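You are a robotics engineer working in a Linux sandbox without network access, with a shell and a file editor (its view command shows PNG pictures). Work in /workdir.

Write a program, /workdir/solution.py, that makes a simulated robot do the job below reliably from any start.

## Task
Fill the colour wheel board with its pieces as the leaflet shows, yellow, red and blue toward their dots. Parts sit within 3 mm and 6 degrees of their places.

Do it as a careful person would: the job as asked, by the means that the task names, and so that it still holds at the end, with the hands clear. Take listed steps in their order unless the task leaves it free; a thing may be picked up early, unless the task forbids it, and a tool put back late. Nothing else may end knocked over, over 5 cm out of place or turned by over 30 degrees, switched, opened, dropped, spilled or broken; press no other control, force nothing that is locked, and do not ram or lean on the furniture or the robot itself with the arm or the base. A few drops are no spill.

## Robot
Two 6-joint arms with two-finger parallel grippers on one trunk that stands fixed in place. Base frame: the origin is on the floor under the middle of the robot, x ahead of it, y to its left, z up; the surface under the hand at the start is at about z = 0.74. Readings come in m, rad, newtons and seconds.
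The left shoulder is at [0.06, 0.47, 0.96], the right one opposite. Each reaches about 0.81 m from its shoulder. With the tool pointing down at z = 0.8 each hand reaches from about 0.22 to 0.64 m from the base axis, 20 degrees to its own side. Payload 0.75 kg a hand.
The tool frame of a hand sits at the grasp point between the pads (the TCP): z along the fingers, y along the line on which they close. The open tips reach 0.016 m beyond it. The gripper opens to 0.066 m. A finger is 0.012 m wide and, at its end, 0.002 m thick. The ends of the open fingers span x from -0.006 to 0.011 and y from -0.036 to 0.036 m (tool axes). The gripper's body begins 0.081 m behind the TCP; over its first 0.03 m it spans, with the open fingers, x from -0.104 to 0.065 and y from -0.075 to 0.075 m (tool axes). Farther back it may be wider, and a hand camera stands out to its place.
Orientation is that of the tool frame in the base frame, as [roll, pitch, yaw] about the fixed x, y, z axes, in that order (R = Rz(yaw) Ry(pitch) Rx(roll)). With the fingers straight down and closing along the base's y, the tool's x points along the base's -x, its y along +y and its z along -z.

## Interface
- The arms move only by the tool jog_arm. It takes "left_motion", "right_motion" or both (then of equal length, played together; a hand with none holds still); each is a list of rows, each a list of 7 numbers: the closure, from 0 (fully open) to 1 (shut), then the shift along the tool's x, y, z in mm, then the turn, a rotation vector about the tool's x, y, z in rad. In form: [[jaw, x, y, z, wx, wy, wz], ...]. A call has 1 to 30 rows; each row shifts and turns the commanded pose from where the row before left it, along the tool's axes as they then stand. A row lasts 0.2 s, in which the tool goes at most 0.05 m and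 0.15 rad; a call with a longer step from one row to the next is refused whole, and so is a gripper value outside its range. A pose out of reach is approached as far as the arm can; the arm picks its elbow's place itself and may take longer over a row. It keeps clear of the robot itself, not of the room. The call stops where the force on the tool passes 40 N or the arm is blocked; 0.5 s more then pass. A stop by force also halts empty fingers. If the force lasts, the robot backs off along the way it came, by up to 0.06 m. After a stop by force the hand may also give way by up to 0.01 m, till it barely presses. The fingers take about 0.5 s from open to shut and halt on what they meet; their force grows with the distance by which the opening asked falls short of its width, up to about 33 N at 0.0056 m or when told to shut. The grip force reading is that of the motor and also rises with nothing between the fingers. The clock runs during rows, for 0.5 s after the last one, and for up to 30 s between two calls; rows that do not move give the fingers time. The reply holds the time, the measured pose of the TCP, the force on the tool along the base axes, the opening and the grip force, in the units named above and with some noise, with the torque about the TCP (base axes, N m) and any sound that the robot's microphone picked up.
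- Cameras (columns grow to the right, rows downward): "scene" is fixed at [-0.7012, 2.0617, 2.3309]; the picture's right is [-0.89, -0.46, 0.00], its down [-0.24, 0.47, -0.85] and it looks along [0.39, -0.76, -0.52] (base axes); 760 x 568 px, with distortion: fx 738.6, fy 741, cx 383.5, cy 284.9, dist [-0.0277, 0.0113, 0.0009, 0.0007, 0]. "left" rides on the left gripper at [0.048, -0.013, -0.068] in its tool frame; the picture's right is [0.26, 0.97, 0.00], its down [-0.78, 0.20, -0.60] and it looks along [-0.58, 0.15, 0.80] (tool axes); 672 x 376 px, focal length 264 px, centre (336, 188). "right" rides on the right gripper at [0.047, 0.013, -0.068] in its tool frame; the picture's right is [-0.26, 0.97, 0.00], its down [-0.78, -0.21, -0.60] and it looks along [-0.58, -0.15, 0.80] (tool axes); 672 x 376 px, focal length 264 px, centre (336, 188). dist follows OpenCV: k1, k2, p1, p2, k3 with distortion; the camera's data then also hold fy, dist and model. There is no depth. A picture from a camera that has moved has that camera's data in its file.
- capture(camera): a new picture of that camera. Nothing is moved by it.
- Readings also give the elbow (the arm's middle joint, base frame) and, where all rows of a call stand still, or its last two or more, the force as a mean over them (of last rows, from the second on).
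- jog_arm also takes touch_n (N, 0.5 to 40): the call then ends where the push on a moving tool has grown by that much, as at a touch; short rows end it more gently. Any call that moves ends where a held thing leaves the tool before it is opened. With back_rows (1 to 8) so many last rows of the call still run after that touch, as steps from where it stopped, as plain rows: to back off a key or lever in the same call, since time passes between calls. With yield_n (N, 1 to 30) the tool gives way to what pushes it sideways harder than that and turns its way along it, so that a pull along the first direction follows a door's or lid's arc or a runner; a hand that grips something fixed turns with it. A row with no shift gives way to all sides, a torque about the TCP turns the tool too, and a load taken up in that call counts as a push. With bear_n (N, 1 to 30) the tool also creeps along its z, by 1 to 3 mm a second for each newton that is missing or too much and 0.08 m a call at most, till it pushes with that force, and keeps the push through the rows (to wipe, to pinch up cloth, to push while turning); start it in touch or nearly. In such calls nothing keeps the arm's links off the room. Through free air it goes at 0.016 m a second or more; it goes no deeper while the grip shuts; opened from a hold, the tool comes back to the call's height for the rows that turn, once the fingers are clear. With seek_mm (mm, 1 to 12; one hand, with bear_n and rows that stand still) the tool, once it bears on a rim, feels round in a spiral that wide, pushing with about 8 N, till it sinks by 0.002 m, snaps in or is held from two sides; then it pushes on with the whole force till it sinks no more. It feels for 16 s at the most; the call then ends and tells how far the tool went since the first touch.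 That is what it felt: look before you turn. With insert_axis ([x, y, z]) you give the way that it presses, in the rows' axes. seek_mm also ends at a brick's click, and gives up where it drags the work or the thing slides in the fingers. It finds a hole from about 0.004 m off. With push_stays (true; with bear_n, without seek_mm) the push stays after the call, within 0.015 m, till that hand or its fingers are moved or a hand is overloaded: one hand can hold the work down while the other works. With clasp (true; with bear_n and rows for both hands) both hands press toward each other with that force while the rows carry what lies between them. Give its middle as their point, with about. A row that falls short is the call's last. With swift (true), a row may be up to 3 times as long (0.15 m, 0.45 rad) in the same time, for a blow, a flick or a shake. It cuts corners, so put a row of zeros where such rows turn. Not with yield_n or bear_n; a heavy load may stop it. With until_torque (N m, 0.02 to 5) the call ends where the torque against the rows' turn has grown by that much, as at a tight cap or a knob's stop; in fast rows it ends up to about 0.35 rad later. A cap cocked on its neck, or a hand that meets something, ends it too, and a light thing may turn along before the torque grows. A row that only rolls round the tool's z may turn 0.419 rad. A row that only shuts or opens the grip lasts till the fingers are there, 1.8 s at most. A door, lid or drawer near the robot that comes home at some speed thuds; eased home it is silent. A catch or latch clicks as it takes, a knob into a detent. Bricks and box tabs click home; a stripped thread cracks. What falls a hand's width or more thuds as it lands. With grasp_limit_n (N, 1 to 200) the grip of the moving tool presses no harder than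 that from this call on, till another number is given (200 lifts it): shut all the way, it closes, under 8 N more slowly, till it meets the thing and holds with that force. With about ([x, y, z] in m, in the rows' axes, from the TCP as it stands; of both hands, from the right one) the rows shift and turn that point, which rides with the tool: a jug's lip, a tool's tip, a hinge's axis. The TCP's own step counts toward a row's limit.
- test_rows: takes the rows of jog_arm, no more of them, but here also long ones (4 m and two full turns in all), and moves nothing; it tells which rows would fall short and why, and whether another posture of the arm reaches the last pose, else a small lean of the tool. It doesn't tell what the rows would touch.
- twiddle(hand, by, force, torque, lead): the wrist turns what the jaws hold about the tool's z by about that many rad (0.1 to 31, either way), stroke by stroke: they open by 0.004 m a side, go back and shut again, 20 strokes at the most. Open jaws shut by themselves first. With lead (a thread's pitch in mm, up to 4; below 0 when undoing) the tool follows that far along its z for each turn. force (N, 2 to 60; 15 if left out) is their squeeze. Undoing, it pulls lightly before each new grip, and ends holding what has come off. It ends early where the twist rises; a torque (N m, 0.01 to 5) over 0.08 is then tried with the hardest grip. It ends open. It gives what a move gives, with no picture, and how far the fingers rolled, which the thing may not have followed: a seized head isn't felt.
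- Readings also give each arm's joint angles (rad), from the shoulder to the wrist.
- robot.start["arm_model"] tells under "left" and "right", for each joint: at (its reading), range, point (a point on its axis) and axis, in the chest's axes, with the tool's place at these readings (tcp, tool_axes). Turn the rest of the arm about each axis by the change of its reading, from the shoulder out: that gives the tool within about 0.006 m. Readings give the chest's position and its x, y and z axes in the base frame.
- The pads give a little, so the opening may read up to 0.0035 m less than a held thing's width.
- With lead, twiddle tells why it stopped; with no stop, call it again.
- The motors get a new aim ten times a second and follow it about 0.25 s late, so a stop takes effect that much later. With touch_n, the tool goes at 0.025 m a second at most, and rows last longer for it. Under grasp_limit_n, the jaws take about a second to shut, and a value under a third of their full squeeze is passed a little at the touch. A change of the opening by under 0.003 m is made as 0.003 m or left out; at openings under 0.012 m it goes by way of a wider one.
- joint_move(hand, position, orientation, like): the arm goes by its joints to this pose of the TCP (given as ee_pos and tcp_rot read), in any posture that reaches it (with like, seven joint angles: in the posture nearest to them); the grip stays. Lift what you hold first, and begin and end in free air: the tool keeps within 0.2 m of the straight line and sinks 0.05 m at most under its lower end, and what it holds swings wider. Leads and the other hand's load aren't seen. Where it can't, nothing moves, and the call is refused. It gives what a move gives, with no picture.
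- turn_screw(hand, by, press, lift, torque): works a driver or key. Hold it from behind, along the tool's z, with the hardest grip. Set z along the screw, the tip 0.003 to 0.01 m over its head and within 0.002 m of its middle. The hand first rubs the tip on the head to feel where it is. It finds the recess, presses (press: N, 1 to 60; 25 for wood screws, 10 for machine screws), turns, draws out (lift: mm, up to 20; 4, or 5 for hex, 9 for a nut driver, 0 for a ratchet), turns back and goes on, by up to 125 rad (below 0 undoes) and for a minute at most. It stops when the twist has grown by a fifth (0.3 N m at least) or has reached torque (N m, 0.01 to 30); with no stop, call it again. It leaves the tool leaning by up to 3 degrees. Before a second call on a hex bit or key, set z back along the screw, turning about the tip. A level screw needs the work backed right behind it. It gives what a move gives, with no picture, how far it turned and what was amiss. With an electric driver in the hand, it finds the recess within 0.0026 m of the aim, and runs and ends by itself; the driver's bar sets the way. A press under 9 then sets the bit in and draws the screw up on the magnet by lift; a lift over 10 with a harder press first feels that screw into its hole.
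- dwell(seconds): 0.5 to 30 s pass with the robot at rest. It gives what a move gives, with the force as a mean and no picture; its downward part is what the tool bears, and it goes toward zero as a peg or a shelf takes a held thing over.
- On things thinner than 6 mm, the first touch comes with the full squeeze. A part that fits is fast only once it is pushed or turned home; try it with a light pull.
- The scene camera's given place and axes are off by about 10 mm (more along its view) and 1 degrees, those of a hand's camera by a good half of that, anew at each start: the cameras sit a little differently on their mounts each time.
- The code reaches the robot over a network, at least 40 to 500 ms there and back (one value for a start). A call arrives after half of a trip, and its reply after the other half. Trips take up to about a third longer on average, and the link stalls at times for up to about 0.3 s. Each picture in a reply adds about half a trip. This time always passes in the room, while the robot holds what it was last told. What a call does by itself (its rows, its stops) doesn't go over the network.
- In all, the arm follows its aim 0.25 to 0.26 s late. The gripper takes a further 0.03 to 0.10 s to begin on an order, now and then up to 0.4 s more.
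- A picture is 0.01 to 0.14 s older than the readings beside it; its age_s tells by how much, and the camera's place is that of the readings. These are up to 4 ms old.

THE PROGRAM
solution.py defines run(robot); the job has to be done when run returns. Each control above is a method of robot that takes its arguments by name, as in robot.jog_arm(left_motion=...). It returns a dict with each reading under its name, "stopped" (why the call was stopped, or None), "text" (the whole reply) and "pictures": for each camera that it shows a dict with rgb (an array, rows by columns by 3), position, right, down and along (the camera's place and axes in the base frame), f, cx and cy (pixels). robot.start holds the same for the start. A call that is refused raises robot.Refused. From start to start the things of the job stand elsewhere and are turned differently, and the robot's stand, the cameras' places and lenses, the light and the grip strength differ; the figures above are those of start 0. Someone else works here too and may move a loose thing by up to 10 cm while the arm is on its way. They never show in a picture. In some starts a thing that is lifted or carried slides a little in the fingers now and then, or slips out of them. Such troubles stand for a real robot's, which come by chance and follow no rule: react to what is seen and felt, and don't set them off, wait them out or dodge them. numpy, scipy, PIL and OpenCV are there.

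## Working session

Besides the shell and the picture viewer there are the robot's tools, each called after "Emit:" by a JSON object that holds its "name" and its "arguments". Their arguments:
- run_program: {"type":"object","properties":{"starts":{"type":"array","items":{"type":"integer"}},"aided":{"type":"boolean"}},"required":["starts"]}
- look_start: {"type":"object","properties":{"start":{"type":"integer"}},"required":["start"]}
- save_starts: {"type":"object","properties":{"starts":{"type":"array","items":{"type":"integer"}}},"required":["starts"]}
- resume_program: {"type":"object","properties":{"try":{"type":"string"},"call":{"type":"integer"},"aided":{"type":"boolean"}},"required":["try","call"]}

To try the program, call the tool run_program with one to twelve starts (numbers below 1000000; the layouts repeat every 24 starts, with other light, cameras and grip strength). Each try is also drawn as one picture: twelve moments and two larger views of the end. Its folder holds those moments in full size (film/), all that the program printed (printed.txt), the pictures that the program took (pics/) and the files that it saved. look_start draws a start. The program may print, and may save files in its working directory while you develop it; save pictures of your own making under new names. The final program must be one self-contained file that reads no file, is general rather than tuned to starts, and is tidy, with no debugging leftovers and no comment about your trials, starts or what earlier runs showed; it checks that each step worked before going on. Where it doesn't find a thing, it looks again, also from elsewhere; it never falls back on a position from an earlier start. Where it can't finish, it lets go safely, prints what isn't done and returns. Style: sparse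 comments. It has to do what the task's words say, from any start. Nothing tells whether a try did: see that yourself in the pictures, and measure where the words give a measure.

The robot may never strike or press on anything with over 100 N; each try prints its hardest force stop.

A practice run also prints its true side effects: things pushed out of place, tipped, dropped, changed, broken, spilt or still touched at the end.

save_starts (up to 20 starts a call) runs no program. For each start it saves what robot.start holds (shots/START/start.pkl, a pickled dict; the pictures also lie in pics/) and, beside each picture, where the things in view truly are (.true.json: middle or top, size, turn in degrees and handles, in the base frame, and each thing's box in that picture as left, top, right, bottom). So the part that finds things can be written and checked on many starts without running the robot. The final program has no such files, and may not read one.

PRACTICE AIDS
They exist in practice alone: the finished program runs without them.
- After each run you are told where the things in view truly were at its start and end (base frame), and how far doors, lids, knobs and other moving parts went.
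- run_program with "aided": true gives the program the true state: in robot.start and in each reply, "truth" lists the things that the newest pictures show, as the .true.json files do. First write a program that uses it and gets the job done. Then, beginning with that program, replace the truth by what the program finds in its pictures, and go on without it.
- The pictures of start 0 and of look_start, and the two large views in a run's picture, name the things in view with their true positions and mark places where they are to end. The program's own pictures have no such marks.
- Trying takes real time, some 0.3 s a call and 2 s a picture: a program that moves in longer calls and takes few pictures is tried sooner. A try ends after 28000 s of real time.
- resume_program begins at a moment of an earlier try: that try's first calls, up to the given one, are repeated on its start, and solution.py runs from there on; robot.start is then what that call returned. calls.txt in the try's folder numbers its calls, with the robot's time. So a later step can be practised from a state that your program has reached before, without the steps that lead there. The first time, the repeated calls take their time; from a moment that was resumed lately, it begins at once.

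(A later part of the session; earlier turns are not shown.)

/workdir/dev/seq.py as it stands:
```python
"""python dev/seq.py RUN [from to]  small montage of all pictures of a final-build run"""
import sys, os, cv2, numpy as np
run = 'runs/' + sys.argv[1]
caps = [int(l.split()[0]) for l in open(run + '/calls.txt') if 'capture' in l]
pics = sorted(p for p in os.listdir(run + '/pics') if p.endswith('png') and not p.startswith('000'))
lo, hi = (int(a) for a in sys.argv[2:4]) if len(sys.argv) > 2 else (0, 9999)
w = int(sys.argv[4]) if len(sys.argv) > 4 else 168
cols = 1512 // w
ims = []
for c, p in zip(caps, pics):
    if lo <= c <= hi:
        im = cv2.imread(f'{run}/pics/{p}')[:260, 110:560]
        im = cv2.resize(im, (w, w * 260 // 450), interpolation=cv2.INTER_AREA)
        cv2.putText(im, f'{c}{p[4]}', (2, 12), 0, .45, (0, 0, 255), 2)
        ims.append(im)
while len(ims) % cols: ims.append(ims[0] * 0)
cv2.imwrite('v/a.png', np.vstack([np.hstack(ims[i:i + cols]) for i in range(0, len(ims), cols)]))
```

Emit:
{"name": "run_program", "arguments": {"starts": [7400,7425,7450,7475,7500,7525,7550,7575]}}

```text
start 7400: the program ran to its end; ended at 892 s after 527 calls; force stops 0; side effects: none; picture: runs/042_start7400/film.png
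truly, at the start (base frame, m): yellow segment middle [0.34, 0.224, 0.752], turned 73.0 degrees; amber segment middle [0.362, 0.32, 0.753], turned 35.0 degrees; orange segment middle [0.321, 0.141, 0.752], turned 33.0 degrees; vermilion segment middle [0.321, -0.39, 0.753], turned -155.0 degrees; red segment middle [0.304, -0.024, 0.752], turned 144.0 degrees; magenta segment middle [0.299, -0.134, 0.753], turned 93.0 degrees; violet segment middle [0.369, -0.304, 0.752], turned -42.0 degrees; indigo segment middle [0.475, 0.488, 0.753], turned -49.0 degrees; blue segment middle [0.528, -0.133, 0.752], turned 165.0 degrees; turquoise segment middle [0.351, 0.448, 0.753], turned -3.0 degrees; green segment middle [0.463, -0.36, 0.752], turned 19.0 degrees; lime segment middle [0.434, 0.367, 0.753], turned -74.0 degrees; yellow kite middle [0.538, 0.333, 0.752], turned -163.0 degrees; red kite middle [0.662, 0.376, 0.752], turned 117.0 degrees; blue kite middle [0.465, 0.22, 0.752], turned -1.0 degrees; orange triangle middle [0.593, -0.37, 0.752], turned -132.0 degrees
truly, at the end (base frame, m): yellow segment middle [0.538, 0.049, 0.768], turned -90.0 degrees; amber segment middle [0.526, 0.003, 0.769], turned -120.0 degrees; orange segment middle [0.492, -0.03, 0.768], turned -150.0 degrees; vermilion segment middle [0.445, -0.043, 0.769], turned 180.0 degrees; red segment middle [0.399, -0.031, 0.768], turned 150.0 degrees; magenta segment middle [0.365, 0.003, 0.769], turned 120.0 degrees; violet segment middle [0.352, 0.05, 0.768], turned 90.0 degrees; indigo segment middle [0.365, 0.097, 0.769], turned 60.0 degrees; blue segment middle [0.399, 0.13, 0.768], turned 30.0 degrees; turquoise segment middle [0.445, 0.143, 0.769], turned 0.0 degrees; green segment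 middle [0.491, 0.13, 0.768], turned -30.0 degrees; lime segment middle [0.526, 0.096, 0.769], turned -60.0 degrees; yellow kite middle [0.481, 0.049, 0.768], turned -90.0 degrees; red kite middle [0.428, 0.018, 0.768], turned 150.0 degrees; blue kite middle [0.427, 0.082, 0.768], turned 30.0 degrees; orange triangle middle [0.472, 0.003, 0.768], turned -150.0 degrees
All 18 pieces lie in their places.

start 7425: the program ran to its end; ended at 1054 s after 599 calls; force stops 0; side effects: none; picture: runs/042_start7425/film.png
truly, at the start (base frame, m): yellow segment middle [0.566, 0.297, 0.752], turned 103.0 degrees; amber segment middle [0.511, 0.177, 0.753], turned -114.0 degrees; orange segment middle [0.375, -0.137, 0.752], turned -171.0 degrees; vermilion segment middle [0.367, -0.207, 0.753], turned 91.0 degrees; red segment middle [0.363, -0.295, 0.752], turned -59.0 degrees; magenta segment middle [0.457, -0.461, 0.753], turned 33.0 degrees; violet segment middle [0.347, -0.383, 0.752], turned -52.0 degrees; indigo segment middle [0.441, 0.286, 0.753], turned -4.0 degrees; blue segment middle [0.456, -0.165, 0.752], turned 3.0 degrees; turquoise segment middle [0.366, 0.092, 0.753], turned 18.0 degrees; green segment middle [0.492, -0.385, 0.752], turned 169.0 degrees; lime segment middle [0.58, 0.23, 0.753], turned -5.0 degrees; yellow kite middle [0.688, 0.28, 0.752], turned 101.0 degrees; red kite middle [0.359, 0.393, 0.752], turned 119.0 degrees; blue kite middle [0.554, 0.437, 0.752], turned -82.0 degrees; orange triangle middle [0.596, -0.413, 0.752], turned 134.0 degrees
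truly, at the end (base frame, m): yellow segment middle [0.588, 0.0, 0.768], turned -90.0 degrees; amber segment middle [0.576, -0.046, 0.769], turned -120.0 degrees; orange segment middle [0.541, -0.081, 0.768], turned -150.0 degrees; vermilion segment middle [0.495, -0.093, 0.769], turned 180.0 degrees; red segment middle [0.448, -0.08, 0.768], turned 150.0 degrees; magenta segment middle [0.415, -0.047, 0.769], turned 120.0 degrees; violet segment middle [0.402, 0.0, 0.768], turned 90.0 degrees; indigo segment middle [0.414, 0.046, 0.769], turned 60.0 degrees; blue segment middle [0.448, 0.08, 0.768], turned 30.0 degrees; turquoise segment middle [0.495, 0.093, 0.769], turned 0.0 degrees; green segment middle [0.541, 0.08, 0.768], turned -30.0 degrees; lime segment middle [0.575, 0.046, 0.769], turned -60.0 degrees; yellow kite middle [0.532, 0.0, 0.768], turned -90.0 degrees; red kite middle [0.478, -0.032, 0.768], turned 150.0 degrees; blue kite middle [0.478, 0.031, 0.768], turned 30.0 degrees; orange triangle middle [0.523, -0.047, 0.768], turned -150.0 degrees
All 18 pieces lie in their places.

start 7450: the program ran to its end; ended at 974 s after 550 calls; force stops 0; side effects: none; picture: runs/042_start7450/film.png
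truly, at the start (base frame, m): yellow segment middle [0.39, 0.332, 0.752], turned 158.0 degrees; amber segment middle [0.325, 0.093, 0.753], turned 62.0 degrees; orange segment middle [0.348, 0.207, 0.752], turned -85.0 degrees; vermilion segment middle [0.443, -0.489, 0.753], turned -31.0 degrees; red segment middle [0.371, -0.206, 0.752], turned 170.0 degrees; magenta segment middle [0.295, -0.239, 0.753], turned 176.0 degrees; violet segment middle [0.364, -0.399, 0.752], turned 31.0 degrees; indigo segment middle [0.545, 0.211, 0.753], turned 55.0 degrees; blue segment middle [0.369, -0.139, 0.752], turned 26.0 degrees; turquoise segment middle [0.383, 0.416, 0.753], turned -149.0 degrees; green segment middle [0.469, -0.325, 0.752], turned -3.0 degrees; lime segment middle [0.281, -0.179, 0.753], turned -156.0 degrees; yellow kite middle [0.554, 0.307, 0.752], turned -124.0 degrees; red kite middle [0.58, 0.417, 0.752], turned -109.0 degrees; blue kite middle [0.45, 0.181, 0.752], turned 17.0 degrees; orange triangle middle [0.67, -0.374, 0.752], turned -137.0 degrees
truly, at the end (base frame, m): yellow segment middle [0.538, 0.0, 0.768], turned -90.0 degrees; amber segment middle [0.526, -0.046, 0.769], turned -120.0 degrees; orange segment middle [0.491, -0.081, 0.768], turned -150.0 degrees; vermilion segment middle [0.445, -0.093, 0.769], turned 180.0 degrees; red segment middle [0.399, -0.081, 0.768], turned 150.0 degrees; magenta segment middle [0.365, -0.047, 0.769], turned 120.0 degrees; violet segment middle [0.352, 0.0, 0.768], turned 90.0 degrees; indigo segment middle [0.364, 0.047, 0.769], turned 60.0 degrees; blue segment middle [0.399, 0.081, 0.768], turned 30.0 degrees; turquoise segment middle [0.445, 0.093, 0.769], turned 0.0 degrees; green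 segment middle [0.492, 0.08, 0.768], turned -30.0 degrees; lime segment middle [0.526, 0.046, 0.769], turned -60.0 degrees; yellow kite middle [0.481, -0.001, 0.768], turned -91.0 degrees; red kite middle [0.427, -0.032, 0.768], turned 151.0 degrees; blue kite middle [0.427, 0.032, 0.768], turned 30.0 degrees; orange triangle middle [0.472, -0.047, 0.768], turned -150.0 degrees
All 18 pieces lie in their places.

start 7475: the program ran to its end; ended at 896 s after 516 calls; force stops 0; side effects: none; picture: runs/042_start7475/film.png
truly, at the start (base frame, m): yellow segment middle [0.367, 0.154, 0.752], turned -16.0 degrees; amber segment middle [0.371, 0.073, 0.753], turned -13.0 degrees; orange segment middle [0.534, 0.327, 0.752], turned -119.0 degrees; vermilion segment middle [0.388, -0.276, 0.753], turned -176.0 degrees; red segment middle [0.407, -0.558, 0.752], turned 171.0 degrees; magenta segment middle [0.395, -0.174, 0.753], turned 29.0 degrees; violet segment middle [0.449, -0.383, 0.752], turned 45.0 degrees; indigo segment middle [0.667, 0.382, 0.753], turned 152.0 degrees; blue segment middle [0.57, -0.179, 0.752], turned -129.0 degrees; turquoise segment middle [0.365, 0.249, 0.753], turned 111.0 degrees; green segment middle [0.345, -0.396, 0.752], turned 163.0 degrees; lime segment middle [0.421, 0.398, 0.753], turned 19.0 degrees; yellow kite middle [0.509, 0.246, 0.752], turned -92.0 degrees; red kite middle [0.644, 0.281, 0.752], turned 5.0 degrees; blue kite middle [0.503, 0.108, 0.752], turned -83.0 degrees; orange triangle middle [0.545, -0.543, 0.752], turned 75.0 degrees
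truly, at the end (base frame, m): yellow segment middle [0.588, -0.05, 0.768], turned -90.0 degrees; amber segment middle [0.576, -0.096, 0.769], turned -120.0 degrees; orange segment middle [0.541, -0.131, 0.768], turned -150.0 degrees; vermilion segment middle [0.494, -0.143, 0.769], turned 180.0 degrees; red segment middle [0.449, -0.131, 0.768], turned 150.0 degrees; magenta segment middle [0.415, -0.097, 0.769], turned 120.0 degrees; violet segment middle [0.402, -0.05, 0.768], turned 90.0 degrees; indigo segment middle [0.415, -0.003, 0.769], turned 60.0 degrees; blue segment middle [0.449, 0.031, 0.768], turned 30.0 degrees; turquoise segment middle [0.495, 0.043, 0.769], turned 0.0 degrees; green segment middle [0.542, 0.031, 0.768], turned -30.0 degrees; lime segment middle [0.576, -0.003, 0.769], turned -60.0 degrees; yellow kite middle [0.532, -0.05, 0.768], turned -91.0 degrees; red kite middle [0.477, -0.082, 0.768], turned 150.0 degrees; blue kite middle [0.476, -0.021, 0.768], turned 30.0 degrees; orange triangle middle [0.522, -0.097, 0.768], turned -150.0 degrees
Vermilion segment: it does not lie as it did.
All 18 pieces lie in their places.

start 7500: the program ran to its end; ended at 1040 s after 566 calls; force stops 0; side effects: none; picture: runs/042_start7500/film.png
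truly, at the start (base frame, m): yellow segment middle [0.696, 0.373, 0.752], turned -93.0 degrees; amber segment middle [0.35, 0.295, 0.753], turned -106.0 degrees; orange segment middle [0.421, 0.232, 0.752], turned -109.0 degrees; vermilion segment middle [0.449, -0.383, 0.753], turned -72.0 degrees; red segment middle [0.369, -0.301, 0.752], turned 88.0 degrees; magenta segment middle [0.353, -0.056, 0.753], turned -82.0 degrees; violet segment middle [0.481, -0.466, 0.752], turned -2.0 degrees; indigo segment middle [0.354, 0.494, 0.753], turned 98.0 degrees; blue segment middle [0.428, -0.108, 0.752], turned -2.0 degrees; turquoise segment middle [0.368, 0.398, 0.753], turned -92.0 degrees; green segment middle [0.679, -0.419, 0.752], turned 52.0 degrees; lime segment middle [0.439, 0.445, 0.753], turned -10.0 degrees; yellow kite middle [0.433, 0.322, 0.752], turned 1.0 degrees; red kite middle [0.526, 0.404, 0.752], turned -103.0 degrees; blue kite middle [0.57, 0.252, 0.752], turned -139.0 degrees; orange triangle middle [0.531, -0.307, 0.752], turned 2.0 degrees
truly, at the end (base frame, m): yellow segment middle [0.588, 0.05, 0.768], turned -90.0 degrees; amber segment middle [0.575, 0.003, 0.769], turned -120.0 degrees; orange segment middle [0.541, -0.031, 0.768], turned -150.0 degrees; vermilion segment middle [0.495, -0.043, 0.769], turned -180.0 degrees; red segment middle [0.448, -0.03, 0.768], turned 150.0 degrees; blue segment middle [0.449, 0.131, 0.768], turned 30.0 degrees; turquoise segment middle [0.495, 0.143, 0.769], turned -1.0 degrees; green segment middle [0.541, 0.131, 0.768], turned -30.0 degrees; lime segment middle [0.575, 0.096, 0.769], turned -60.0 degrees; yellow kite middle [0.532, 0.05, 0.768], turned -90.0 degrees; red kite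 middle [0.476, 0.018, 0.768], turned 151.0 degrees; blue kite middle [0.476, 0.081, 0.768], turned 30.0 degrees; orange triangle middle [0.522, 0.003, 0.768], turned -150.0 degrees; violet triangle middle [0.44, 0.05, 0.768], turned 90.0 degrees; green triangle middle [0.522, 0.097, 0.768], turned -30.0 degrees; back batten middle [0.44, 0.551, 0.744], turned -90.0 degrees
All 18 pieces lie in their places.

start 7525: the program ran to its end; ended at 1001 s after 577 calls; force stops 0; side effects: none; picture: runs/042_start7525/film.png
truly, at the start (base frame, m): yellow segment middle [0.576, 0.4, 0.752], turned -1.0 degrees; amber segment middle [0.378, 0.195, 0.753], turned 144.0 degrees; orange segment middle [0.6, 0.189, 0.752], turned -106.0 degrees; vermilion segment middle [0.482, -0.251, 0.753], turned 157.0 degrees; red segment middle [0.338, -0.038, 0.752], turned -102.0 degrees; magenta segment middle [0.444, -0.321, 0.753], turned 171.0 degrees; violet segment middle [0.442, -0.386, 0.752], turned -149.0 degrees; indigo segment middle [0.424, 0.432, 0.753], turned -128.0 degrees; blue segment middle [0.534, -0.153, 0.752], turned 171.0 degrees; turquoise segment middle [0.357, 0.355, 0.753], turned -106.0 degrees; green segment middle [0.343, -0.314, 0.752], turned -65.0 degrees; lime segment middle [0.34, 0.094, 0.753], turned 98.0 degrees; yellow kite middle [0.487, 0.334, 0.752], turned 49.0 degrees; red kite middle [0.506, 0.486, 0.752], turned -171.0 degrees; blue kite middle [0.496, 0.22, 0.752], turned -127.0 degrees; orange triangle middle [0.425, -0.152, 0.752], turned -160.0 degrees
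truly, at the end (base frame, m): yellow segment middle [0.588, 0.05, 0.768], turned -90.0 degrees; amber segment middle [0.575, 0.003, 0.769], turned -120.0 degrees; orange segment middle [0.542, -0.03, 0.768], turned -150.0 degrees; vermilion segment middle [0.495, -0.043, 0.769], turned 180.0 degrees; red segment middle [0.449, -0.031, 0.768], turned 150.0 degrees; magenta segment middle [0.415, 0.003, 0.769], turned 120.0 degrees; violet segment middle [0.402, 0.05, 0.768], turned 90.0 degrees; indigo segment middle [0.415, 0.096, 0.769], turned 60.0 degrees; blue segment middle [0.449, 0.131, 0.768], turned 30.0 degrees; turquoise segment middle [0.495, 0.143, 0.769], turned 0.0 degrees; green segment middle [0.541, 0.13, 0.768], turned -30.0 degrees; lime segment middle [0.575, 0.096, 0.769], turned -60.0 degrees; yellow kite middle [0.531, 0.05, 0.768], turned -89.0 degrees; red kite middle [0.477, 0.018, 0.768], turned 151.0 degrees; blue kite middle [0.477, 0.082, 0.768], turned 30.0 degrees; orange triangle middle [0.522, 0.003, 0.768], turned -150.0 degrees
Blue segment: it does not lie as it did.
All 18 pieces lie in their places.

start 7550: the program ran to its end; ended at 1051 s after 614 calls; force stops 1, the hardest at 40 N; side effects: none; picture: runs/042_start7550/film.png
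truly, at the start (base frame, m): yellow segment middle [0.387, 0.449, 0.752], turned -158.0 degrees; amber segment middle [0.392, 0.193, 0.753], turned 20.0 degrees; orange segment middle [0.428, 0.371, 0.752], turned -126.0 degrees; vermilion segment middle [0.45, -0.125, 0.753], turned -84.0 degrees; red segment middle [0.586, -0.491, 0.752], turned -122.0 degrees; magenta segment middle [0.555, -0.195, 0.753], turned 67.0 degrees; violet segment middle [0.454, -0.38, 0.752], turned 91.0 degrees; indigo segment middle [0.401, 0.271, 0.753], turned 175.0 degrees; blue segment middle [0.448, -0.228, 0.752], turned -40.0 degrees; turquoise segment middle [0.502, 0.409, 0.753], turned 178.0 degrees; green segment middle [0.39, -0.383, 0.752], turned 45.0 degrees; lime segment middle [0.422, 0.128, 0.753], turned 162.0 degrees; yellow kite middle [0.665, 0.273, 0.752], turned -108.0 degrees; red kite middle [0.608, 0.433, 0.752], turned 84.0 degrees; blue kite middle [0.483, 0.211, 0.752], turned 84.0 degrees; orange triangle middle [0.698, -0.416, 0.752], turned 161.0 degrees
truly, at the end (base frame, m): yellow segment middle [0.638, 0.0, 0.768], turned -90.0 degrees; amber segment middle [0.625, -0.047, 0.769], turned -120.0 degrees; orange segment middle [0.592, -0.081, 0.768], turned -150.0 degrees; vermilion segment middle [0.545, -0.093, 0.769], turned 180.0 degrees; red segment middle [0.498, -0.08, 0.768], turned 150.0 degrees; magenta segment middle [0.465, -0.047, 0.769], turned 120.0 degrees; violet segment middle [0.452, 0.0, 0.768], turned 90.0 degrees; indigo segment middle [0.465, 0.047, 0.769], turned 60.0 degrees; blue segment middle [0.498, 0.08, 0.768], turned 30.0 degrees; turquoise segment middle [0.545, 0.093, 0.769], turned 0.0 degrees; green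 segment middle [0.592, 0.081, 0.768], turned -30.0 degrees; lime segment middle [0.625, 0.047, 0.769], turned -60.0 degrees; yellow kite middle [0.582, 0.0, 0.768], turned -90.0 degrees; red kite middle [0.526, -0.032, 0.768], turned 151.0 degrees; blue kite middle [0.527, 0.031, 0.768], turned 30.0 degrees; orange triangle middle [0.572, -0.047, 0.768], turned -150.0 degrees
Yellow kite: the left arm was stopped in row 4 (left hand): the force on the tool passed its limit at 40 N (the readings are from after the stop); the commanded pose is now the measured one.
Violet segment: it is not where it was.
All 18 pieces lie in their places.

start 7575: the program ran to its end; ended at 891 s after 534 calls; force stops 0; side effects: none; picture: runs/042_start7575/film.png
truly, at the start (base frame, m): yellow segment middle [0.427, 0.387, 0.752], turned -127.0 degrees; amber segment middle [0.35, 0.313, 0.753], turned -57.0 degrees; orange segment middle [0.607, 0.227, 0.752], turned -89.0 degrees; vermilion segment middle [0.324, -0.044, 0.753], turned 76.0 degrees; red segment middle [0.383, -0.166, 0.752], turned 44.0 degrees; magenta segment middle [0.485, -0.103, 0.753], turned 42.0 degrees; violet segment middle [0.61, -0.093, 0.752], turned 96.0 degrees; indigo segment middle [0.469, 0.193, 0.753], turned 4.0 degrees; blue segment middle [0.356, -0.419, 0.752], turned -180.0 degrees; turquoise segment middle [0.427, 0.486, 0.753], turned -101.0 degrees; green segment middle [0.477, -0.207, 0.752], turned 59.0 degrees; lime segment middle [0.346, 0.494, 0.753], turned -22.0 degrees; yellow kite middle [0.634, 0.363, 0.752], turned -102.0 degrees; red kite middle [0.527, 0.433, 0.752], turned -108.0 degrees; blue kite middle [0.537, 0.331, 0.752], turned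 167.0 degrees; orange triangle middle [0.708, -0.293, 0.752], turned 36.0 degrees
truly, at the end (base frame, m): yellow segment middle [0.588, 0.05, 0.768], turned -90.0 degrees; amber segment middle [0.576, 0.003, 0.769], turned -120.0 degrees; orange segment middle [0.542, -0.03, 0.768], turned -150.0 degrees; vermilion segment middle [0.495, -0.043, 0.769], turned 180.0 degrees; red segment middle [0.448, -0.031, 0.768], turned 150.0 degrees; magenta segment middle [0.414, 0.004, 0.769], turned 120.0 degrees; violet segment middle [0.402, 0.05, 0.768], turned 90.0 degrees; indigo segment middle [0.414, 0.096, 0.769], turned 60.0 degrees; blue segment middle [0.449, 0.131, 0.768], turned 30.0 degrees; turquoise segment middle [0.495, 0.143, 0.769], turned 0.0 degrees; green segment middle [0.542, 0.131, 0.768], turned -30.0 degrees; lime segment middle [0.576, 0.096, 0.769], turned -60.0 degrees; yellow kite middle [0.532, 0.051, 0.768], turned -90.0 degrees; red kite middle [0.476, 0.019, 0.768], turned 150.0 degrees; blue kite middle [0.477, 0.08, 0.768], turned 30.0 degrees; orange triangle middle [0.522, 0.003, 0.768], turned -150.0 degrees
All 18 pieces lie in their places.
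```

```bash
cd /workdir && sed -i "s/\[-4:\]/[-8:]/" dev/end.py && OMP_NUM_THREADS=1 python dev/end.py 042_start7400 042_start7425 042_start7450 042_start7475 042_start7500 042_start7525 042_start7550 042_start7575; cp v/a.png v/e42.png; grep -n joint_move runs/042_start7550/calls.txt
```

```text
7400 views 7 measured 18 worst mm 1.6 deg 0.9 hue 3 green [-0.4 -0.3 -0.5] violet [ 0.1 -0.5  0.1] []
7425 views 6 measured 18 worst mm 3.9 deg 0.6 hue 6 green [ 1.7 -2.   0.3] violet [ 0.2 -0.2  0.1] []
7450 views 8 measured 18 worst mm 1.4 deg 0.8 hue 3 green [ 0.5 -0.1 -0.4] violet [ 0.1  0.2 -0.1] []
7475 views 8 measured 18 worst mm 1.7 deg 0.7 hue 4 green [ 1.1 -0.4 -0.1] violet [ 0.2 -0.3 -0.1] []
7500 views 7 measured 18 worst mm 1.5 deg 0.9 hue 4 green [ 0.2 -0.1 -0.1] violet [0.2 0.3 0.2] []
7525 views 7 measured 18 worst mm 1.5 deg 0.9 hue 3 green [-0.8 -0.4 -0.9] violet [ 0.2 -0.4  0.1] []
7550 views 7 measured 18 worst mm 2.1 deg 1.0 hue 5 green [-0.1 -0.3  0.4] violet [ 0.1 -0.   0.1] []
7575 views 7 measured 18 worst mm 1.8 deg 0.5 hue 2 green [ 1.  -1.4 -0.2] violet [ 0.  -0.3 -0. ] []
1:1 0.8 s joint_move
2:2 1.6 s joint_move
216:216 368.1 s joint_move
218:218 370.0 s joint_move
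378:378 650.8 s joint_move
```

View /workdir/v/e42.png

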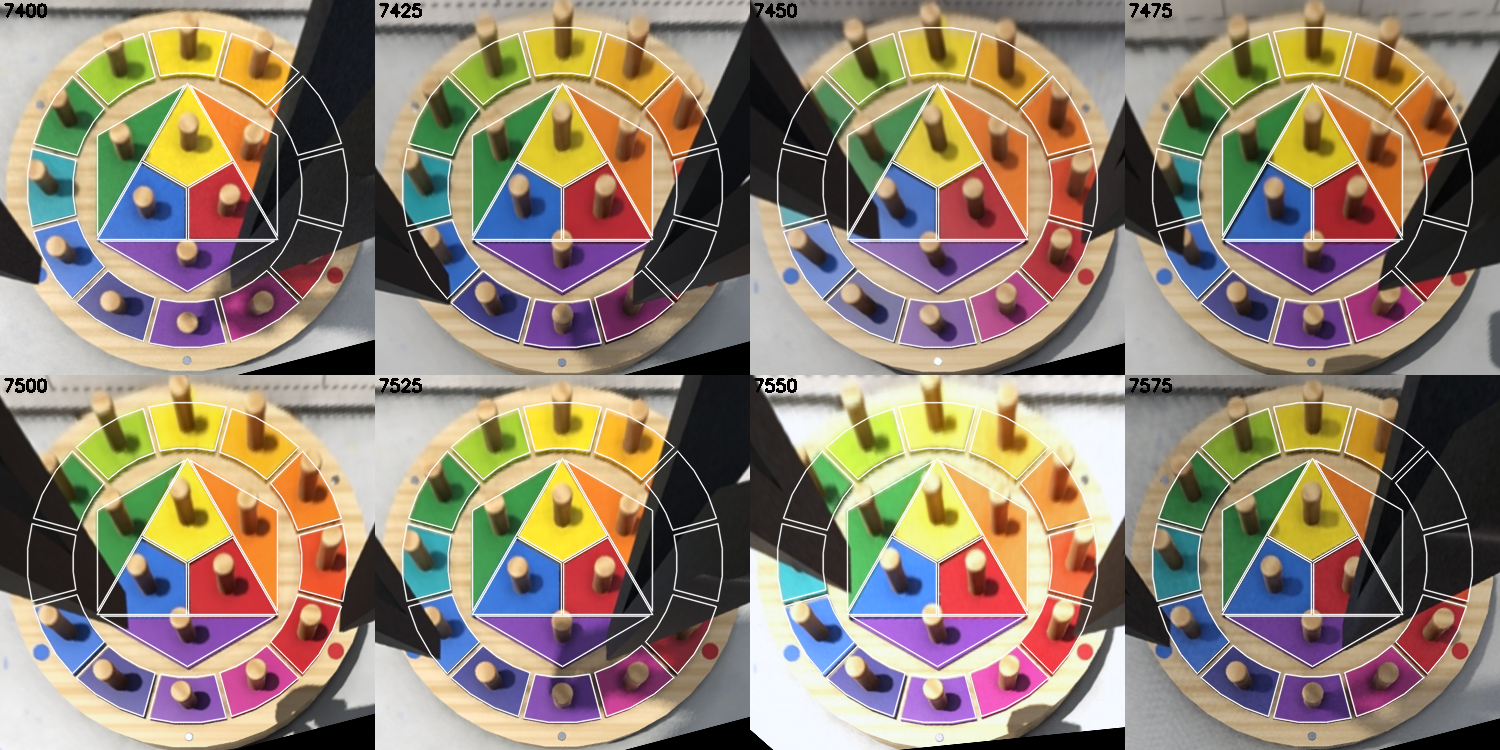

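```bash
cd /workdir && sed -n "196,240p" runs/042_start7550/calls.txt | awk '{printf "%s:%s:%s ", $1, $2, substr($4,1,3)}'; echo; python dev/seq.py 042_start7550 190 245 378
```

```text
196:342.7:cap 197:344.2:jog 198:345.4:jog 199:346.6:jog 200:348.2:jog 201:349.8:jog 202:351.4:jog 203:352.4:jog 204:354.2:jog 205:354.3:cap 206:356.3:jog 207:356.4:cap 208:357.7:jog 209:358.9:jog 210:360.1:jog 211:361.3:jog 212:362.9:jog 213:364.5:jog 214:366.1:jog 215:367.3:jog 216:368.1:joi 217:369.1:jog 218:370.0:joi 219:374.6:jog 220:374.7:cap 221:376.4:jog 222:377.4:jog 223:378.2:jog 224:380.7:jog 225:380.8:cap 226:383.1:jog 227:384.3:jog 228:385.3:jog 229:387.3:jog 230:387.4:cap 231:390.4:jog 232:390.4:cap 233:392.4:jog 234:392.5:cap 235:393.9:jog 236:395.4:jog 237:397.1:jog 238:398.7:jog 239:400.4:jog 240:401.4:jog 
```

View /workdir/v/a.png

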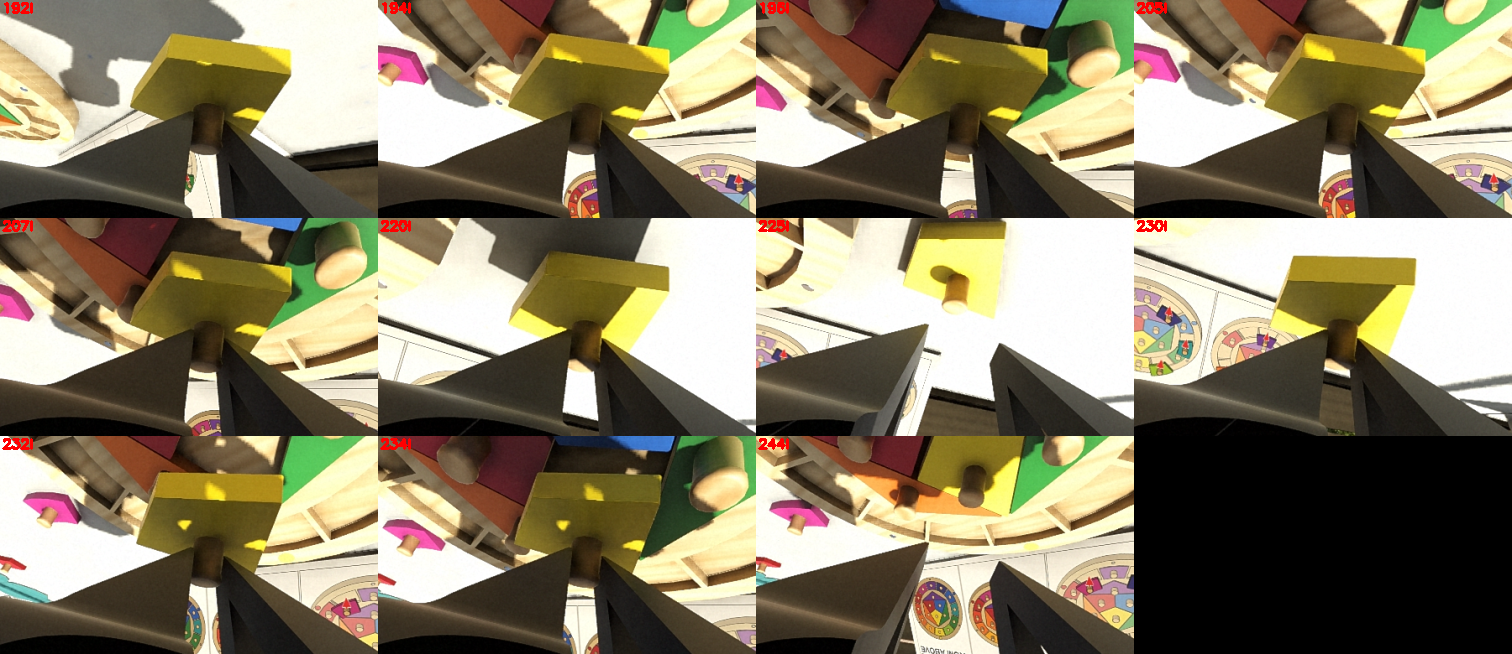

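Emit:
{"name": "run_program", "arguments": {"starts": [7600,7625,7650,7675,7700,7725,7750,7775]}}

```text
start 7600: the program ran to its end; ended at 900 s after 552 calls; force stops 0; side effects: none; picture: runs/043_start7600/film.png
truly, at the start (base frame, m): yellow segment middle [0.589, 0.383, 0.752], turned -155.0 degrees; amber segment middle [0.344, 0.261, 0.753], turned -15.0 degrees; orange segment middle [0.362, 0.163, 0.752], turned 136.0 degrees; vermilion segment middle [0.463, -0.304, 0.753], turned -74.0 degrees; red segment middle [0.431, -0.41, 0.752], turned 30.0 degrees; magenta segment middle [0.364, -0.19, 0.753], turned -174.0 degrees; violet segment middle [0.646, -0.321, 0.752], turned 49.0 degrees; indigo segment middle [0.391, 0.494, 0.753], turned 112.0 degrees; blue segment middle [0.36, -0.302, 0.752], turned 88.0 degrees; turquoise segment middle [0.513, 0.49, 0.753], turned 2.0 degrees; green segment middle [0.572, -0.082, 0.752], turned 177.0 degrees; lime segment middle [0.439, 0.264, 0.753], turned -18.0 degrees; yellow kite middle [0.583, 0.245, 0.752], turned 7.0 degrees; red kite middle [0.391, 0.349, 0.752], turned -62.0 degrees; blue kite middle [0.339, 0.047, 0.752], turned -166.0 degrees; orange triangle middle [0.391, -0.068, 0.752], turned 8.0 degrees
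truly, at the end (base frame, m): yellow segment middle [0.588, 0.05, 0.768], turned -90.0 degrees; amber segment middle [0.575, 0.003, 0.769], turned -120.0 degrees; orange segment middle [0.542, -0.03, 0.768], turned -150.0 degrees; vermilion segment middle [0.495, -0.043, 0.769], turned -180.0 degrees; red segment middle [0.448, -0.031, 0.768], turned 150.0 degrees; magenta segment middle [0.415, 0.003, 0.769], turned 120.0 degrees; violet segment middle [0.402, 0.05, 0.768], turned 90.0 degrees; indigo segment middle [0.414, 0.097, 0.769], turned 60.0 degrees; blue segment middle [0.448, 0.13, 0.768], turned 30.0 degrees; turquoise segment middle [0.495, 0.143, 0.769], turned 0.0 degrees; green segment middle [0.541, 0.131, 0.768], turned -30.0 degrees; lime segment middle [0.576, 0.096, 0.769], turned -60.0 degrees; yellow kite middle [0.532, 0.049, 0.768], turned -90.0 degrees; red kite middle [0.477, 0.018, 0.768], turned 151.0 degrees; blue kite middle [0.477, 0.082, 0.768], turned 30.0 degrees; orange triangle middle [0.523, 0.003, 0.768], turned -150.0 degrees
All 18 pieces lie in their places.

start 7625: the program ran to its end; ended at 989 s after 544 calls; force stops 0; side effects: none; picture: runs/043_start7625/film.png
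truly, at the start (base frame, m): yellow segment middle [0.372, 0.272, 0.752], turned -62.0 degrees; amber segment middle [0.285, 0.294, 0.753], turned 47.0 degrees; orange segment middle [0.379, 0.461, 0.752], turned 155.0 degrees; vermilion segment middle [0.286, -0.13, 0.753], turned 94.0 degrees; red segment middle [0.558, -0.385, 0.752], turned 92.0 degrees; magenta segment middle [0.336, -0.016, 0.753], turned 16.0 degrees; violet segment middle [0.332, -0.285, 0.752], turned -178.0 degrees; indigo segment middle [0.283, 0.129, 0.753], turned -97.0 degrees; blue segment middle [0.36, -0.132, 0.752], turned 79.0 degrees; turquoise segment middle [0.299, 0.49, 0.753], turned -113.0 degrees; green segment middle [0.312, -0.367, 0.752], turned -55.0 degrees; lime segment middle [0.507, 0.398, 0.753], turned -170.0 degrees; yellow kite middle [0.41, 0.37, 0.752], turned -61.0 degrees; red kite middle [0.556, 0.489, 0.752], turned -153.0 degrees; blue kite middle [0.519, 0.275, 0.752], turned -125.0 degrees; orange triangle middle [0.458, -0.275, 0.752], turned -14.0 degrees
truly, at the end (base frame, m): yellow segment middle [0.538, 0.1, 0.768], turned -90.0 degrees; amber segment middle [0.525, 0.053, 0.769], turned -120.0 degrees; orange segment middle [0.492, 0.02, 0.768], turned -150.0 degrees; vermilion segment middle [0.445, 0.007, 0.769], turned -180.0 degrees; red segment middle [0.399, 0.019, 0.768], turned 150.0 degrees; magenta segment middle [0.365, 0.053, 0.769], turned 120.0 degrees; violet segment middle [0.352, 0.1, 0.768], turned 90.0 degrees; indigo segment middle [0.365, 0.147, 0.769], turned 60.0 degrees; blue segment middle [0.398, 0.18, 0.768], turned 30.0 degrees; turquoise segment middle [0.445, 0.193, 0.769], turned 0.0 degrees; green segment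 middle [0.491, 0.18, 0.768], turned -30.0 degrees; lime segment middle [0.526, 0.146, 0.769], turned -60.0 degrees; yellow kite middle [0.482, 0.1, 0.768], turned -91.0 degrees; red kite middle [0.426, 0.068, 0.768], turned 150.0 degrees; blue kite middle [0.427, 0.132, 0.768], turned 30.0 degrees; orange triangle middle [0.472, 0.053, 0.768], turned -150.0 degrees
Blue kite: it is not where it was.
All 18 pieces lie in their places.

start 7650: the program ran to its end; ended at 1156 s after 577 calls; force stops 0; side effects: none; picture: runs/043_start7650/film.png
truly, at the start (base frame, m): yellow segment middle [0.516, 0.413, 0.752], turned -47.0 degrees; amber segment middle [0.37, 0.078, 0.753], turned 38.0 degrees; orange segment middle [0.679, 0.423, 0.752], turned -169.0 degrees; vermilion segment middle [0.457, -0.149, 0.753], turned 87.0 degrees; red segment middle [0.591, -0.355, 0.752], turned 99.0 degrees; magenta segment middle [0.363, -0.267, 0.753], turned -100.0 degrees; violet segment middle [0.663, -0.327, 0.752], turned 105.0 degrees; indigo segment middle [0.446, 0.294, 0.753], turned -62.0 degrees; blue segment middle [0.376, -0.186, 0.752], turned 170.0 degrees; turquoise segment middle [0.34, 0.186, 0.753], turned 40.0 degrees; green segment middle [0.465, -0.462, 0.752], turned -52.0 degrees; lime segment middle [0.339, -0.05, 0.753], turned -156.0 degrees; yellow kite middle [0.467, 0.19, 0.752], turned 65.0 degrees; red kite middle [0.573, 0.152, 0.752], turned 127.0 degrees; blue kite middle [0.331, 0.284, 0.752], turned -104.0 degrees; orange triangle middle [0.588, -0.114, 0.752], turned 68.0 degrees
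truly, at the end (base frame, m): yellow segment middle [0.588, 0.0, 0.768], turned -90.0 degrees; amber segment middle [0.576, -0.046, 0.769], turned -120.0 degrees; orange segment middle [0.542, -0.08, 0.768], turned -150.0 degrees; vermilion segment middle [0.494, -0.093, 0.769], turned -180.0 degrees; red segment middle [0.449, -0.081, 0.768], turned 150.0 degrees; magenta segment middle [0.414, -0.047, 0.769], turned 120.0 degrees; violet segment middle [0.402, 0.0, 0.768], turned 90.0 degrees; indigo segment middle [0.415, 0.047, 0.769], turned 60.0 degrees; blue segment middle [0.449, 0.081, 0.768], turned 30.0 degrees; turquoise segment middle [0.495, 0.093, 0.769], turned 0.0 degrees; green segment middle [0.542, 0.08, 0.768], turned -30.0 degrees; lime segment middle [0.576, 0.046, 0.769], turned -60.0 degrees; yellow kite middle [0.532, 0.0, 0.768], turned -90.0 degrees; red kite middle [0.477, -0.032, 0.768], turned 150.0 degrees; blue kite middle [0.476, 0.032, 0.768], turned 30.0 degrees; orange triangle middle [0.523, -0.047, 0.768], turned -150.0 degrees
Lime segment: it is not where it was.
All 18 pieces lie in their places.

start 7675: the program ran to its end; ended at 1049 s after 568 calls; force stops 0; side effects: none; picture: runs/043_start7675/film.png
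truly, at the start (base frame, m): yellow segment middle [0.596, 0.24, 0.752], turned 158.0 degrees; amber segment middle [0.347, 0.409, 0.753], turned 86.0 degrees; orange segment middle [0.401, 0.279, 0.752], turned -21.0 degrees; vermilion segment middle [0.353, -0.094, 0.753], turned 58.0 degrees; red segment middle [0.583, -0.244, 0.752], turned -96.0 degrees; magenta segment middle [0.466, -0.223, 0.753], turned -31.0 degrees; violet segment middle [0.442, -0.296, 0.752], turned -77.0 degrees; indigo segment middle [0.356, 0.15, 0.753], turned -46.0 degrees; blue segment middle [0.459, -0.122, 0.752], turned 165.0 degrees; turquoise segment middle [0.362, 0.49, 0.753], turned 90.0 degrees; green segment middle [0.388, -0.437, 0.752], turned 37.0 degrees; lime segment middle [0.607, 0.323, 0.753], turned -78.0 degrees; yellow kite middle [0.496, 0.239, 0.752], turned 148.0 degrees; red kite middle [0.51, 0.423, 0.752], turned -148.0 degrees; blue kite middle [0.335, 0.035, 0.752], turned 157.0 degrees; orange triangle middle [0.633, -0.385, 0.752], turned 166.0 degrees
truly, at the end (base frame, m): yellow segment middle [0.588, 0.05, 0.768], turned -90.0 degrees; amber segment middle [0.575, 0.003, 0.769], turned -120.0 degrees; orange segment middle [0.542, -0.03, 0.768], turned -150.0 degrees; vermilion segment middle [0.495, -0.043, 0.769], turned 180.0 degrees; red segment middle [0.448, -0.031, 0.768], turned 150.0 degrees; magenta segment middle [0.415, 0.003, 0.769], turned 120.0 degrees; violet segment middle [0.402, 0.05, 0.768], turned 90.0 degrees; indigo segment middle [0.415, 0.096, 0.769], turned 60.0 degrees; blue segment middle [0.448, 0.131, 0.768], turned 30.0 degrees; turquoise segment middle [0.495, 0.143, 0.769], turned 0.0 degrees; green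 segment middle [0.542, 0.13, 0.768], turned -30.0 degrees; lime segment middle [0.576, 0.096, 0.769], turned -60.0 degrees; yellow kite middle [0.531, 0.05, 0.768], turned -90.0 degrees; red kite middle [0.478, 0.018, 0.768], turned 151.0 degrees; blue kite middle [0.478, 0.082, 0.768], turned 30.0 degrees; orange triangle middle [0.522, 0.003, 0.768], turned -150.0 degrees
All 18 pieces lie in their places.

start 7700: the program ran to its end; ended at 909 s after 552 calls; force stops 0; side effects: none; picture: runs/043_start7700/film.png
truly, at the start (base frame, m): yellow segment middle [0.494, 0.322, 0.752], turned 114.0 degrees; amber segment middle [0.314, 0.209, 0.753], turned 99.0 degrees; orange segment middle [0.416, 0.15, 0.752], turned -58.0 degrees; vermilion segment middle [0.372, -0.394, 0.753], turned -36.0 degrees; red segment middle [0.551, -0.157, 0.752], turned -104.0 degrees; magenta segment middle [0.374, -0.257, 0.753], turned 69.0 degrees; violet segment middle [0.29, -0.453, 0.752], turned -13.0 degrees; indigo segment middle [0.314, 0.343, 0.753], turned -139.0 degrees; blue segment middle [0.309, -0.091, 0.752], turned 162.0 degrees; turquoise segment middle [0.408, 0.248, 0.753], turned -164.0 degrees; green segment middle [0.457, -0.34, 0.752], turned 87.0 degrees; lime segment middle [0.303, 0.13, 0.753], turned 73.0 degrees; yellow kite middle [0.625, 0.287, 0.752], turned 72.0 degrees; red kite middle [0.41, 0.43, 0.752], turned -105.0 degrees; blue kite middle [0.524, 0.18, 0.752], turned -25.0 degrees; orange triangle middle [0.471, -0.441, 0.752], turned -49.0 degrees
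truly, at the end (base frame, m): yellow segment middle [0.538, 0.0, 0.768], turned -90.0 degrees; amber segment middle [0.526, -0.046, 0.769], turned -120.0 degrees; orange segment middle [0.492, -0.08, 0.768], turned -150.0 degrees; vermilion segment middle [0.445, -0.093, 0.769], turned -180.0 degrees; red segment middle [0.398, -0.08, 0.768], turned 150.0 degrees; magenta segment middle [0.365, -0.047, 0.769], turned 120.0 degrees; violet segment middle [0.352, 0.0, 0.768], turned 90.0 degrees; indigo segment middle [0.364, 0.047, 0.769], turned 59.0 degrees; blue segment middle [0.398, 0.08, 0.768], turned 30.0 degrees; turquoise segment middle [0.445, 0.093, 0.769], turned 0.0 degrees; green segment middle [0.491, 0.08, 0.768], turned -30.0 degrees; lime segment middle [0.526, 0.046, 0.769], turned -60.0 degrees; yellow kite middle [0.482, 0.0, 0.768], turned -90.0 degrees; red kite middle [0.427, -0.032, 0.768], turned 150.0 degrees; blue kite middle [0.427, 0.032, 0.768], turned 30.0 degrees; orange triangle middle [0.472, -0.047, 0.768], turned -150.0 degrees
All 18 pieces lie in their places.

start 7725: the program ran to its end; ended at 1105 s after 643 calls; force stops 0; side effects: none; picture: runs/043_start7725/film.png
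truly, at the start (base frame, m): amber segment middle [0.65, 0.124, 0.753], turned 177.0 degrees; orange segment middle [0.569, 0.287, 0.752], turned 121.0 degrees; vermilion segment middle [0.354, -0.411, 0.753], turned -43.0 degrees; red segment middle [0.46, -0.216, 0.752], turned 81.0 degrees; magenta segment middle [0.403, -0.054, 0.753], turned 132.0 degrees; violet segment middle [0.46, -0.493, 0.752], turned 102.0 degrees; indigo segment middle [0.47, 0.227, 0.753], turned -69.0 degrees; blue segment middle [0.635, -0.141, 0.752], turned -160.0 degrees; turquoise segment middle [0.394, 0.301, 0.753], turned 133.0 degrees; green segment middle [0.409, -0.323, 0.752], turned 84.0 degrees; lime segment middle [0.417, 0.069, 0.753], turned -99.0 degrees; yellow kite middle [0.662, 0.292, 0.752], turned -99.0 degrees; red kite middle [0.609, 0.431, 0.752], turned 103.0 degrees; blue kite middle [0.565, 0.187, 0.752], turned 26.0 degrees; orange triangle middle [0.53, -0.411, 0.752], turned 104.0 degrees; violet triangle middle [0.637, -0.386, 0.752], turned -75.0 degrees
truly, at the end (base frame, m): yellow segment middle [0.638, 0.0, 0.768], turned -90.0 degrees; amber segment middle [0.625, -0.047, 0.769], turned -120.0 degrees; orange segment middle [0.591, -0.081, 0.768], turned -150.0 degrees; vermilion segment middle [0.545, -0.093, 0.769], turned 180.0 degrees; red segment middle [0.498, -0.08, 0.768], turned 150.0 degrees; magenta segment middle [0.465, -0.047, 0.769], turned 120.0 degrees; violet segment middle [0.452, -0.001, 0.768], turned 90.0 degrees; indigo segment middle [0.465, 0.047, 0.769], turned 60.0 degrees; blue segment middle [0.499, 0.081, 0.768], turned 30.0 degrees; turquoise segment middle [0.545, 0.093, 0.769], turned 0.0 degrees;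 green segment middle [0.591, 0.081, 0.768], turned -30.0 degrees; lime segment middle [0.625, 0.047, 0.769], turned -60.0 degrees; yellow kite middle [0.582, 0.0, 0.768], turned -90.0 degrees; red kite middle [0.526, -0.032, 0.768], turned 151.0 degrees; blue kite middle [0.527, 0.031, 0.768], turned 30.0 degrees; orange triangle middle [0.573, -0.047, 0.768], turned -150.0 degrees
Blue segment: it does not sit in the fingers as it did.
Amber segment: from afar it seemed yellow.
Amber segment: from afar it seemed yellow.
Indigo segment: it does not sit in the fingers as it did.
All 18 pieces lie in their places.

start 7750: the program ran to its end; ended at 965 s after 524 calls; force stops 0; side effects: none; picture: runs/043_start7750/film.png
truly, at the start (base frame, m): yellow segment middle [0.508, 0.479, 0.752], turned -95.0 degrees; amber segment middle [0.252, 0.248, 0.753], turned 24.0 degrees; orange segment middle [0.462, 0.184, 0.752], turned -91.0 degrees; vermilion segment middle [0.297, -0.206, 0.753], turned 13.0 degrees; red segment middle [0.411, -0.136, 0.752], turned -83.0 degrees; magenta segment middle [0.325, -0.126, 0.753], turned -52.0 degrees; violet segment middle [0.245, -0.045, 0.752], turned -51.0 degrees; indigo segment middle [0.401, 0.319, 0.753], turned 64.0 degrees; blue segment middle [0.409, -0.46, 0.752], turned 168.0 degrees; turquoise segment middle [0.224, 0.486, 0.753], turned 51.0 degrees; green segment middle [0.33, -0.386, 0.752], turned 86.0 degrees; lime segment middle [0.281, 0.145, 0.753], turned -129.0 degrees; yellow kite middle [0.489, 0.342, 0.752], turned -102.0 degrees; red kite middle [0.421, 0.43, 0.752], turned 83.0 degrees; blue kite middle [0.308, 0.432, 0.752], turned -179.0 degrees; orange triangle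 middle [0.496, -0.353, 0.752], turned -21.0 degrees
truly, at the end (base frame, m): yellow segment middle [0.488, 0.05, 0.768], turned -90.0 degrees; amber segment middle [0.475, 0.003, 0.769], turned -120.0 degrees; orange segment middle [0.442, -0.031, 0.768], turned -150.0 degrees; vermilion segment middle [0.395, -0.043, 0.769], turned 180.0 degrees; red segment middle [0.348, -0.03, 0.768], turned 150.0 degrees; magenta segment middle [0.315, 0.003, 0.769], turned 120.0 degrees; violet segment middle [0.302, 0.05, 0.768], turned 90.0 degrees; indigo segment middle [0.315, 0.096, 0.769], turned 60.0 degrees; blue segment middle [0.349, 0.131, 0.768], turned 30.0 degrees; turquoise segment middle [0.395, 0.143, 0.769], turned 0.0 degrees; green segment middle [0.441, 0.13, 0.768], turned -30.0 degrees; lime segment middle [0.475, 0.096, 0.769], turned -60.0 degrees; yellow kite middle [0.431, 0.049, 0.768], turned -90.0 degrees; red kite middle [0.377, 0.018, 0.768], turned 150.0 degrees; blue kite middle [0.377, 0.081, 0.768], turned 31.0 degrees; orange triangle middle [0.422, 0.003, 0.768], turned -150.0 degrees
All 18 pieces lie in their places.

start 7775: the program ran to its end; ended at 893 s after 539 calls; force stops 0; side effects: none; picture: runs/043_start7775/film.png
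truly, at the start (base frame, m): yellow segment middle [0.361, 0.023, 0.752], turned -38.0 degrees; amber segment middle [0.36, 0.098, 0.753], turned 98.0 degrees; orange segment middle [0.304, 0.324, 0.752], turned 85.0 degrees; vermilion segment middle [0.526, -0.373, 0.753], turned 171.0 degrees; red segment middle [0.288, -0.214, 0.752], turned 101.0 degrees; magenta segment middle [0.395, -0.373, 0.753], turned 83.0 degrees; violet segment middle [0.333, -0.557, 0.752], turned -174.0 degrees; indigo segment middle [0.699, 0.196, 0.753], turned 34.0 degrees; blue segment middle [0.287, -0.297, 0.752], turned -177.0 degrees; turquoise segment middle [0.41, 0.196, 0.753], turned -5.0 degrees; green segment middle [0.383, -0.24, 0.752], turned -161.0 degrees; lime segment middle [0.302, 0.249, 0.753], turned 130.0 degrees; yellow kite middle [0.5, 0.172, 0.752], turned 50.0 degrees; red kite middle [0.493, 0.304, 0.752], turned 3.0 degrees; blue kite middle [0.291, -0.084, 0.752], turned -65.0 degrees; orange triangle middle [0.519, -0.505, 0.752], turned 123.0 degrees
truly, at the end (base frame, m): yellow segment middle [0.538, -0.1, 0.768], turned -90.0 degrees; amber segment middle [0.526, -0.146, 0.769], turned -120.0 degrees; orange segment middle [0.491, -0.18, 0.768], turned -150.0 degrees; vermilion segment middle [0.445, -0.193, 0.769], turned -180.0 degrees; red segment middle [0.398, -0.18, 0.768], turned 150.0 degrees; magenta segment middle [0.364, -0.146, 0.769], turned 120.0 degrees; violet segment middle [0.352, -0.1, 0.768], turned 90.0 degrees; indigo segment middle [0.365, -0.053, 0.769], turned 61.0 degrees; blue segment middle [0.399, -0.019, 0.768], turned 30.0 degrees; green segment middle [0.492, -0.019, 0.768], turned -30.0 degrees; lime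 segment middle [0.525, -0.053, 0.769], turned -60.0 degrees; yellow kite middle [0.481, -0.101, 0.768], turned -90.0 degrees; red kite middle [0.427, -0.132, 0.768], turned 150.0 degrees; blue kite middle [0.427, -0.068, 0.768], turned 31.0 degrees; orange triangle middle [0.472, -0.147, 0.768], turned -150.0 degrees; violet triangle middle [0.391, -0.101, 0.768], turned 90.0 degrees
All 18 pieces lie in their places.
```

```bash
cd /workdir && OMP_NUM_THREADS=1 python dev/end.py 043_start7600 043_start7625 043_start7650 043_start7675 043_start7700 043_start7725 043_start7750 043_start7775; cp v/a.png v/e43.png; grep -n joint_move runs/043_start7725/calls.txt; python dev/seq.py 043_start7725 0 9999 126
```

```text
7600 views 8 measured 18 worst mm 1.7 deg 0.9 hue 8 green [ 0.3 -0.2 -0.4] violet [0.2 0.  0. ] []
7625 views 8 measured 18 worst mm 1.8 deg 0.5 hue 4 green [ 1.4 -1.2 -0.3] violet [ 0.  -0.4 -0.2] []
7650 views 6 measured 18 worst mm 2.2 deg 0.4 hue 5 green [ 1.7 -1.3  0.1] violet [-0.1  0.3  0.2] []
7675 views 8 measured 18 worst mm 1.3 deg 0.9 hue 4 green [ 0.9 -0.7 -0.3] violet [0.3 0.2 0.1] []
7700 views 8 measured 18 worst mm 1.6 deg 0.5 hue 5 green [ 0.7 -0.8  0.4] violet [ 0.1  0.2 -0.1] []
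7725 views 6 measured 18 worst mm 2.2 deg 1.0 hue 27 green [-0.3  0.1 -0.2] violet [-0.1 -0.   0.2] []
7750 views 8 measured 18 worst mm 1.7 deg 1.3 hue 9 green [ 1.3 -1.1 -0.8] violet [ 0.2 -0.4  0. ] []
7775 views 8 measured 18 worst mm 1.4 deg 1.1 hue 5 green [ 0.8 -0.3 -0.2] violet [-0.   0.7 -0.1] []
1:1 0.8 s joint_move
2:2 1.6 s joint_move
256:256 436.7 s joint_move
311:311 529.2 s joint_move
314:314 536.8 s joint_move
507:507 861.8 s joint_move
```

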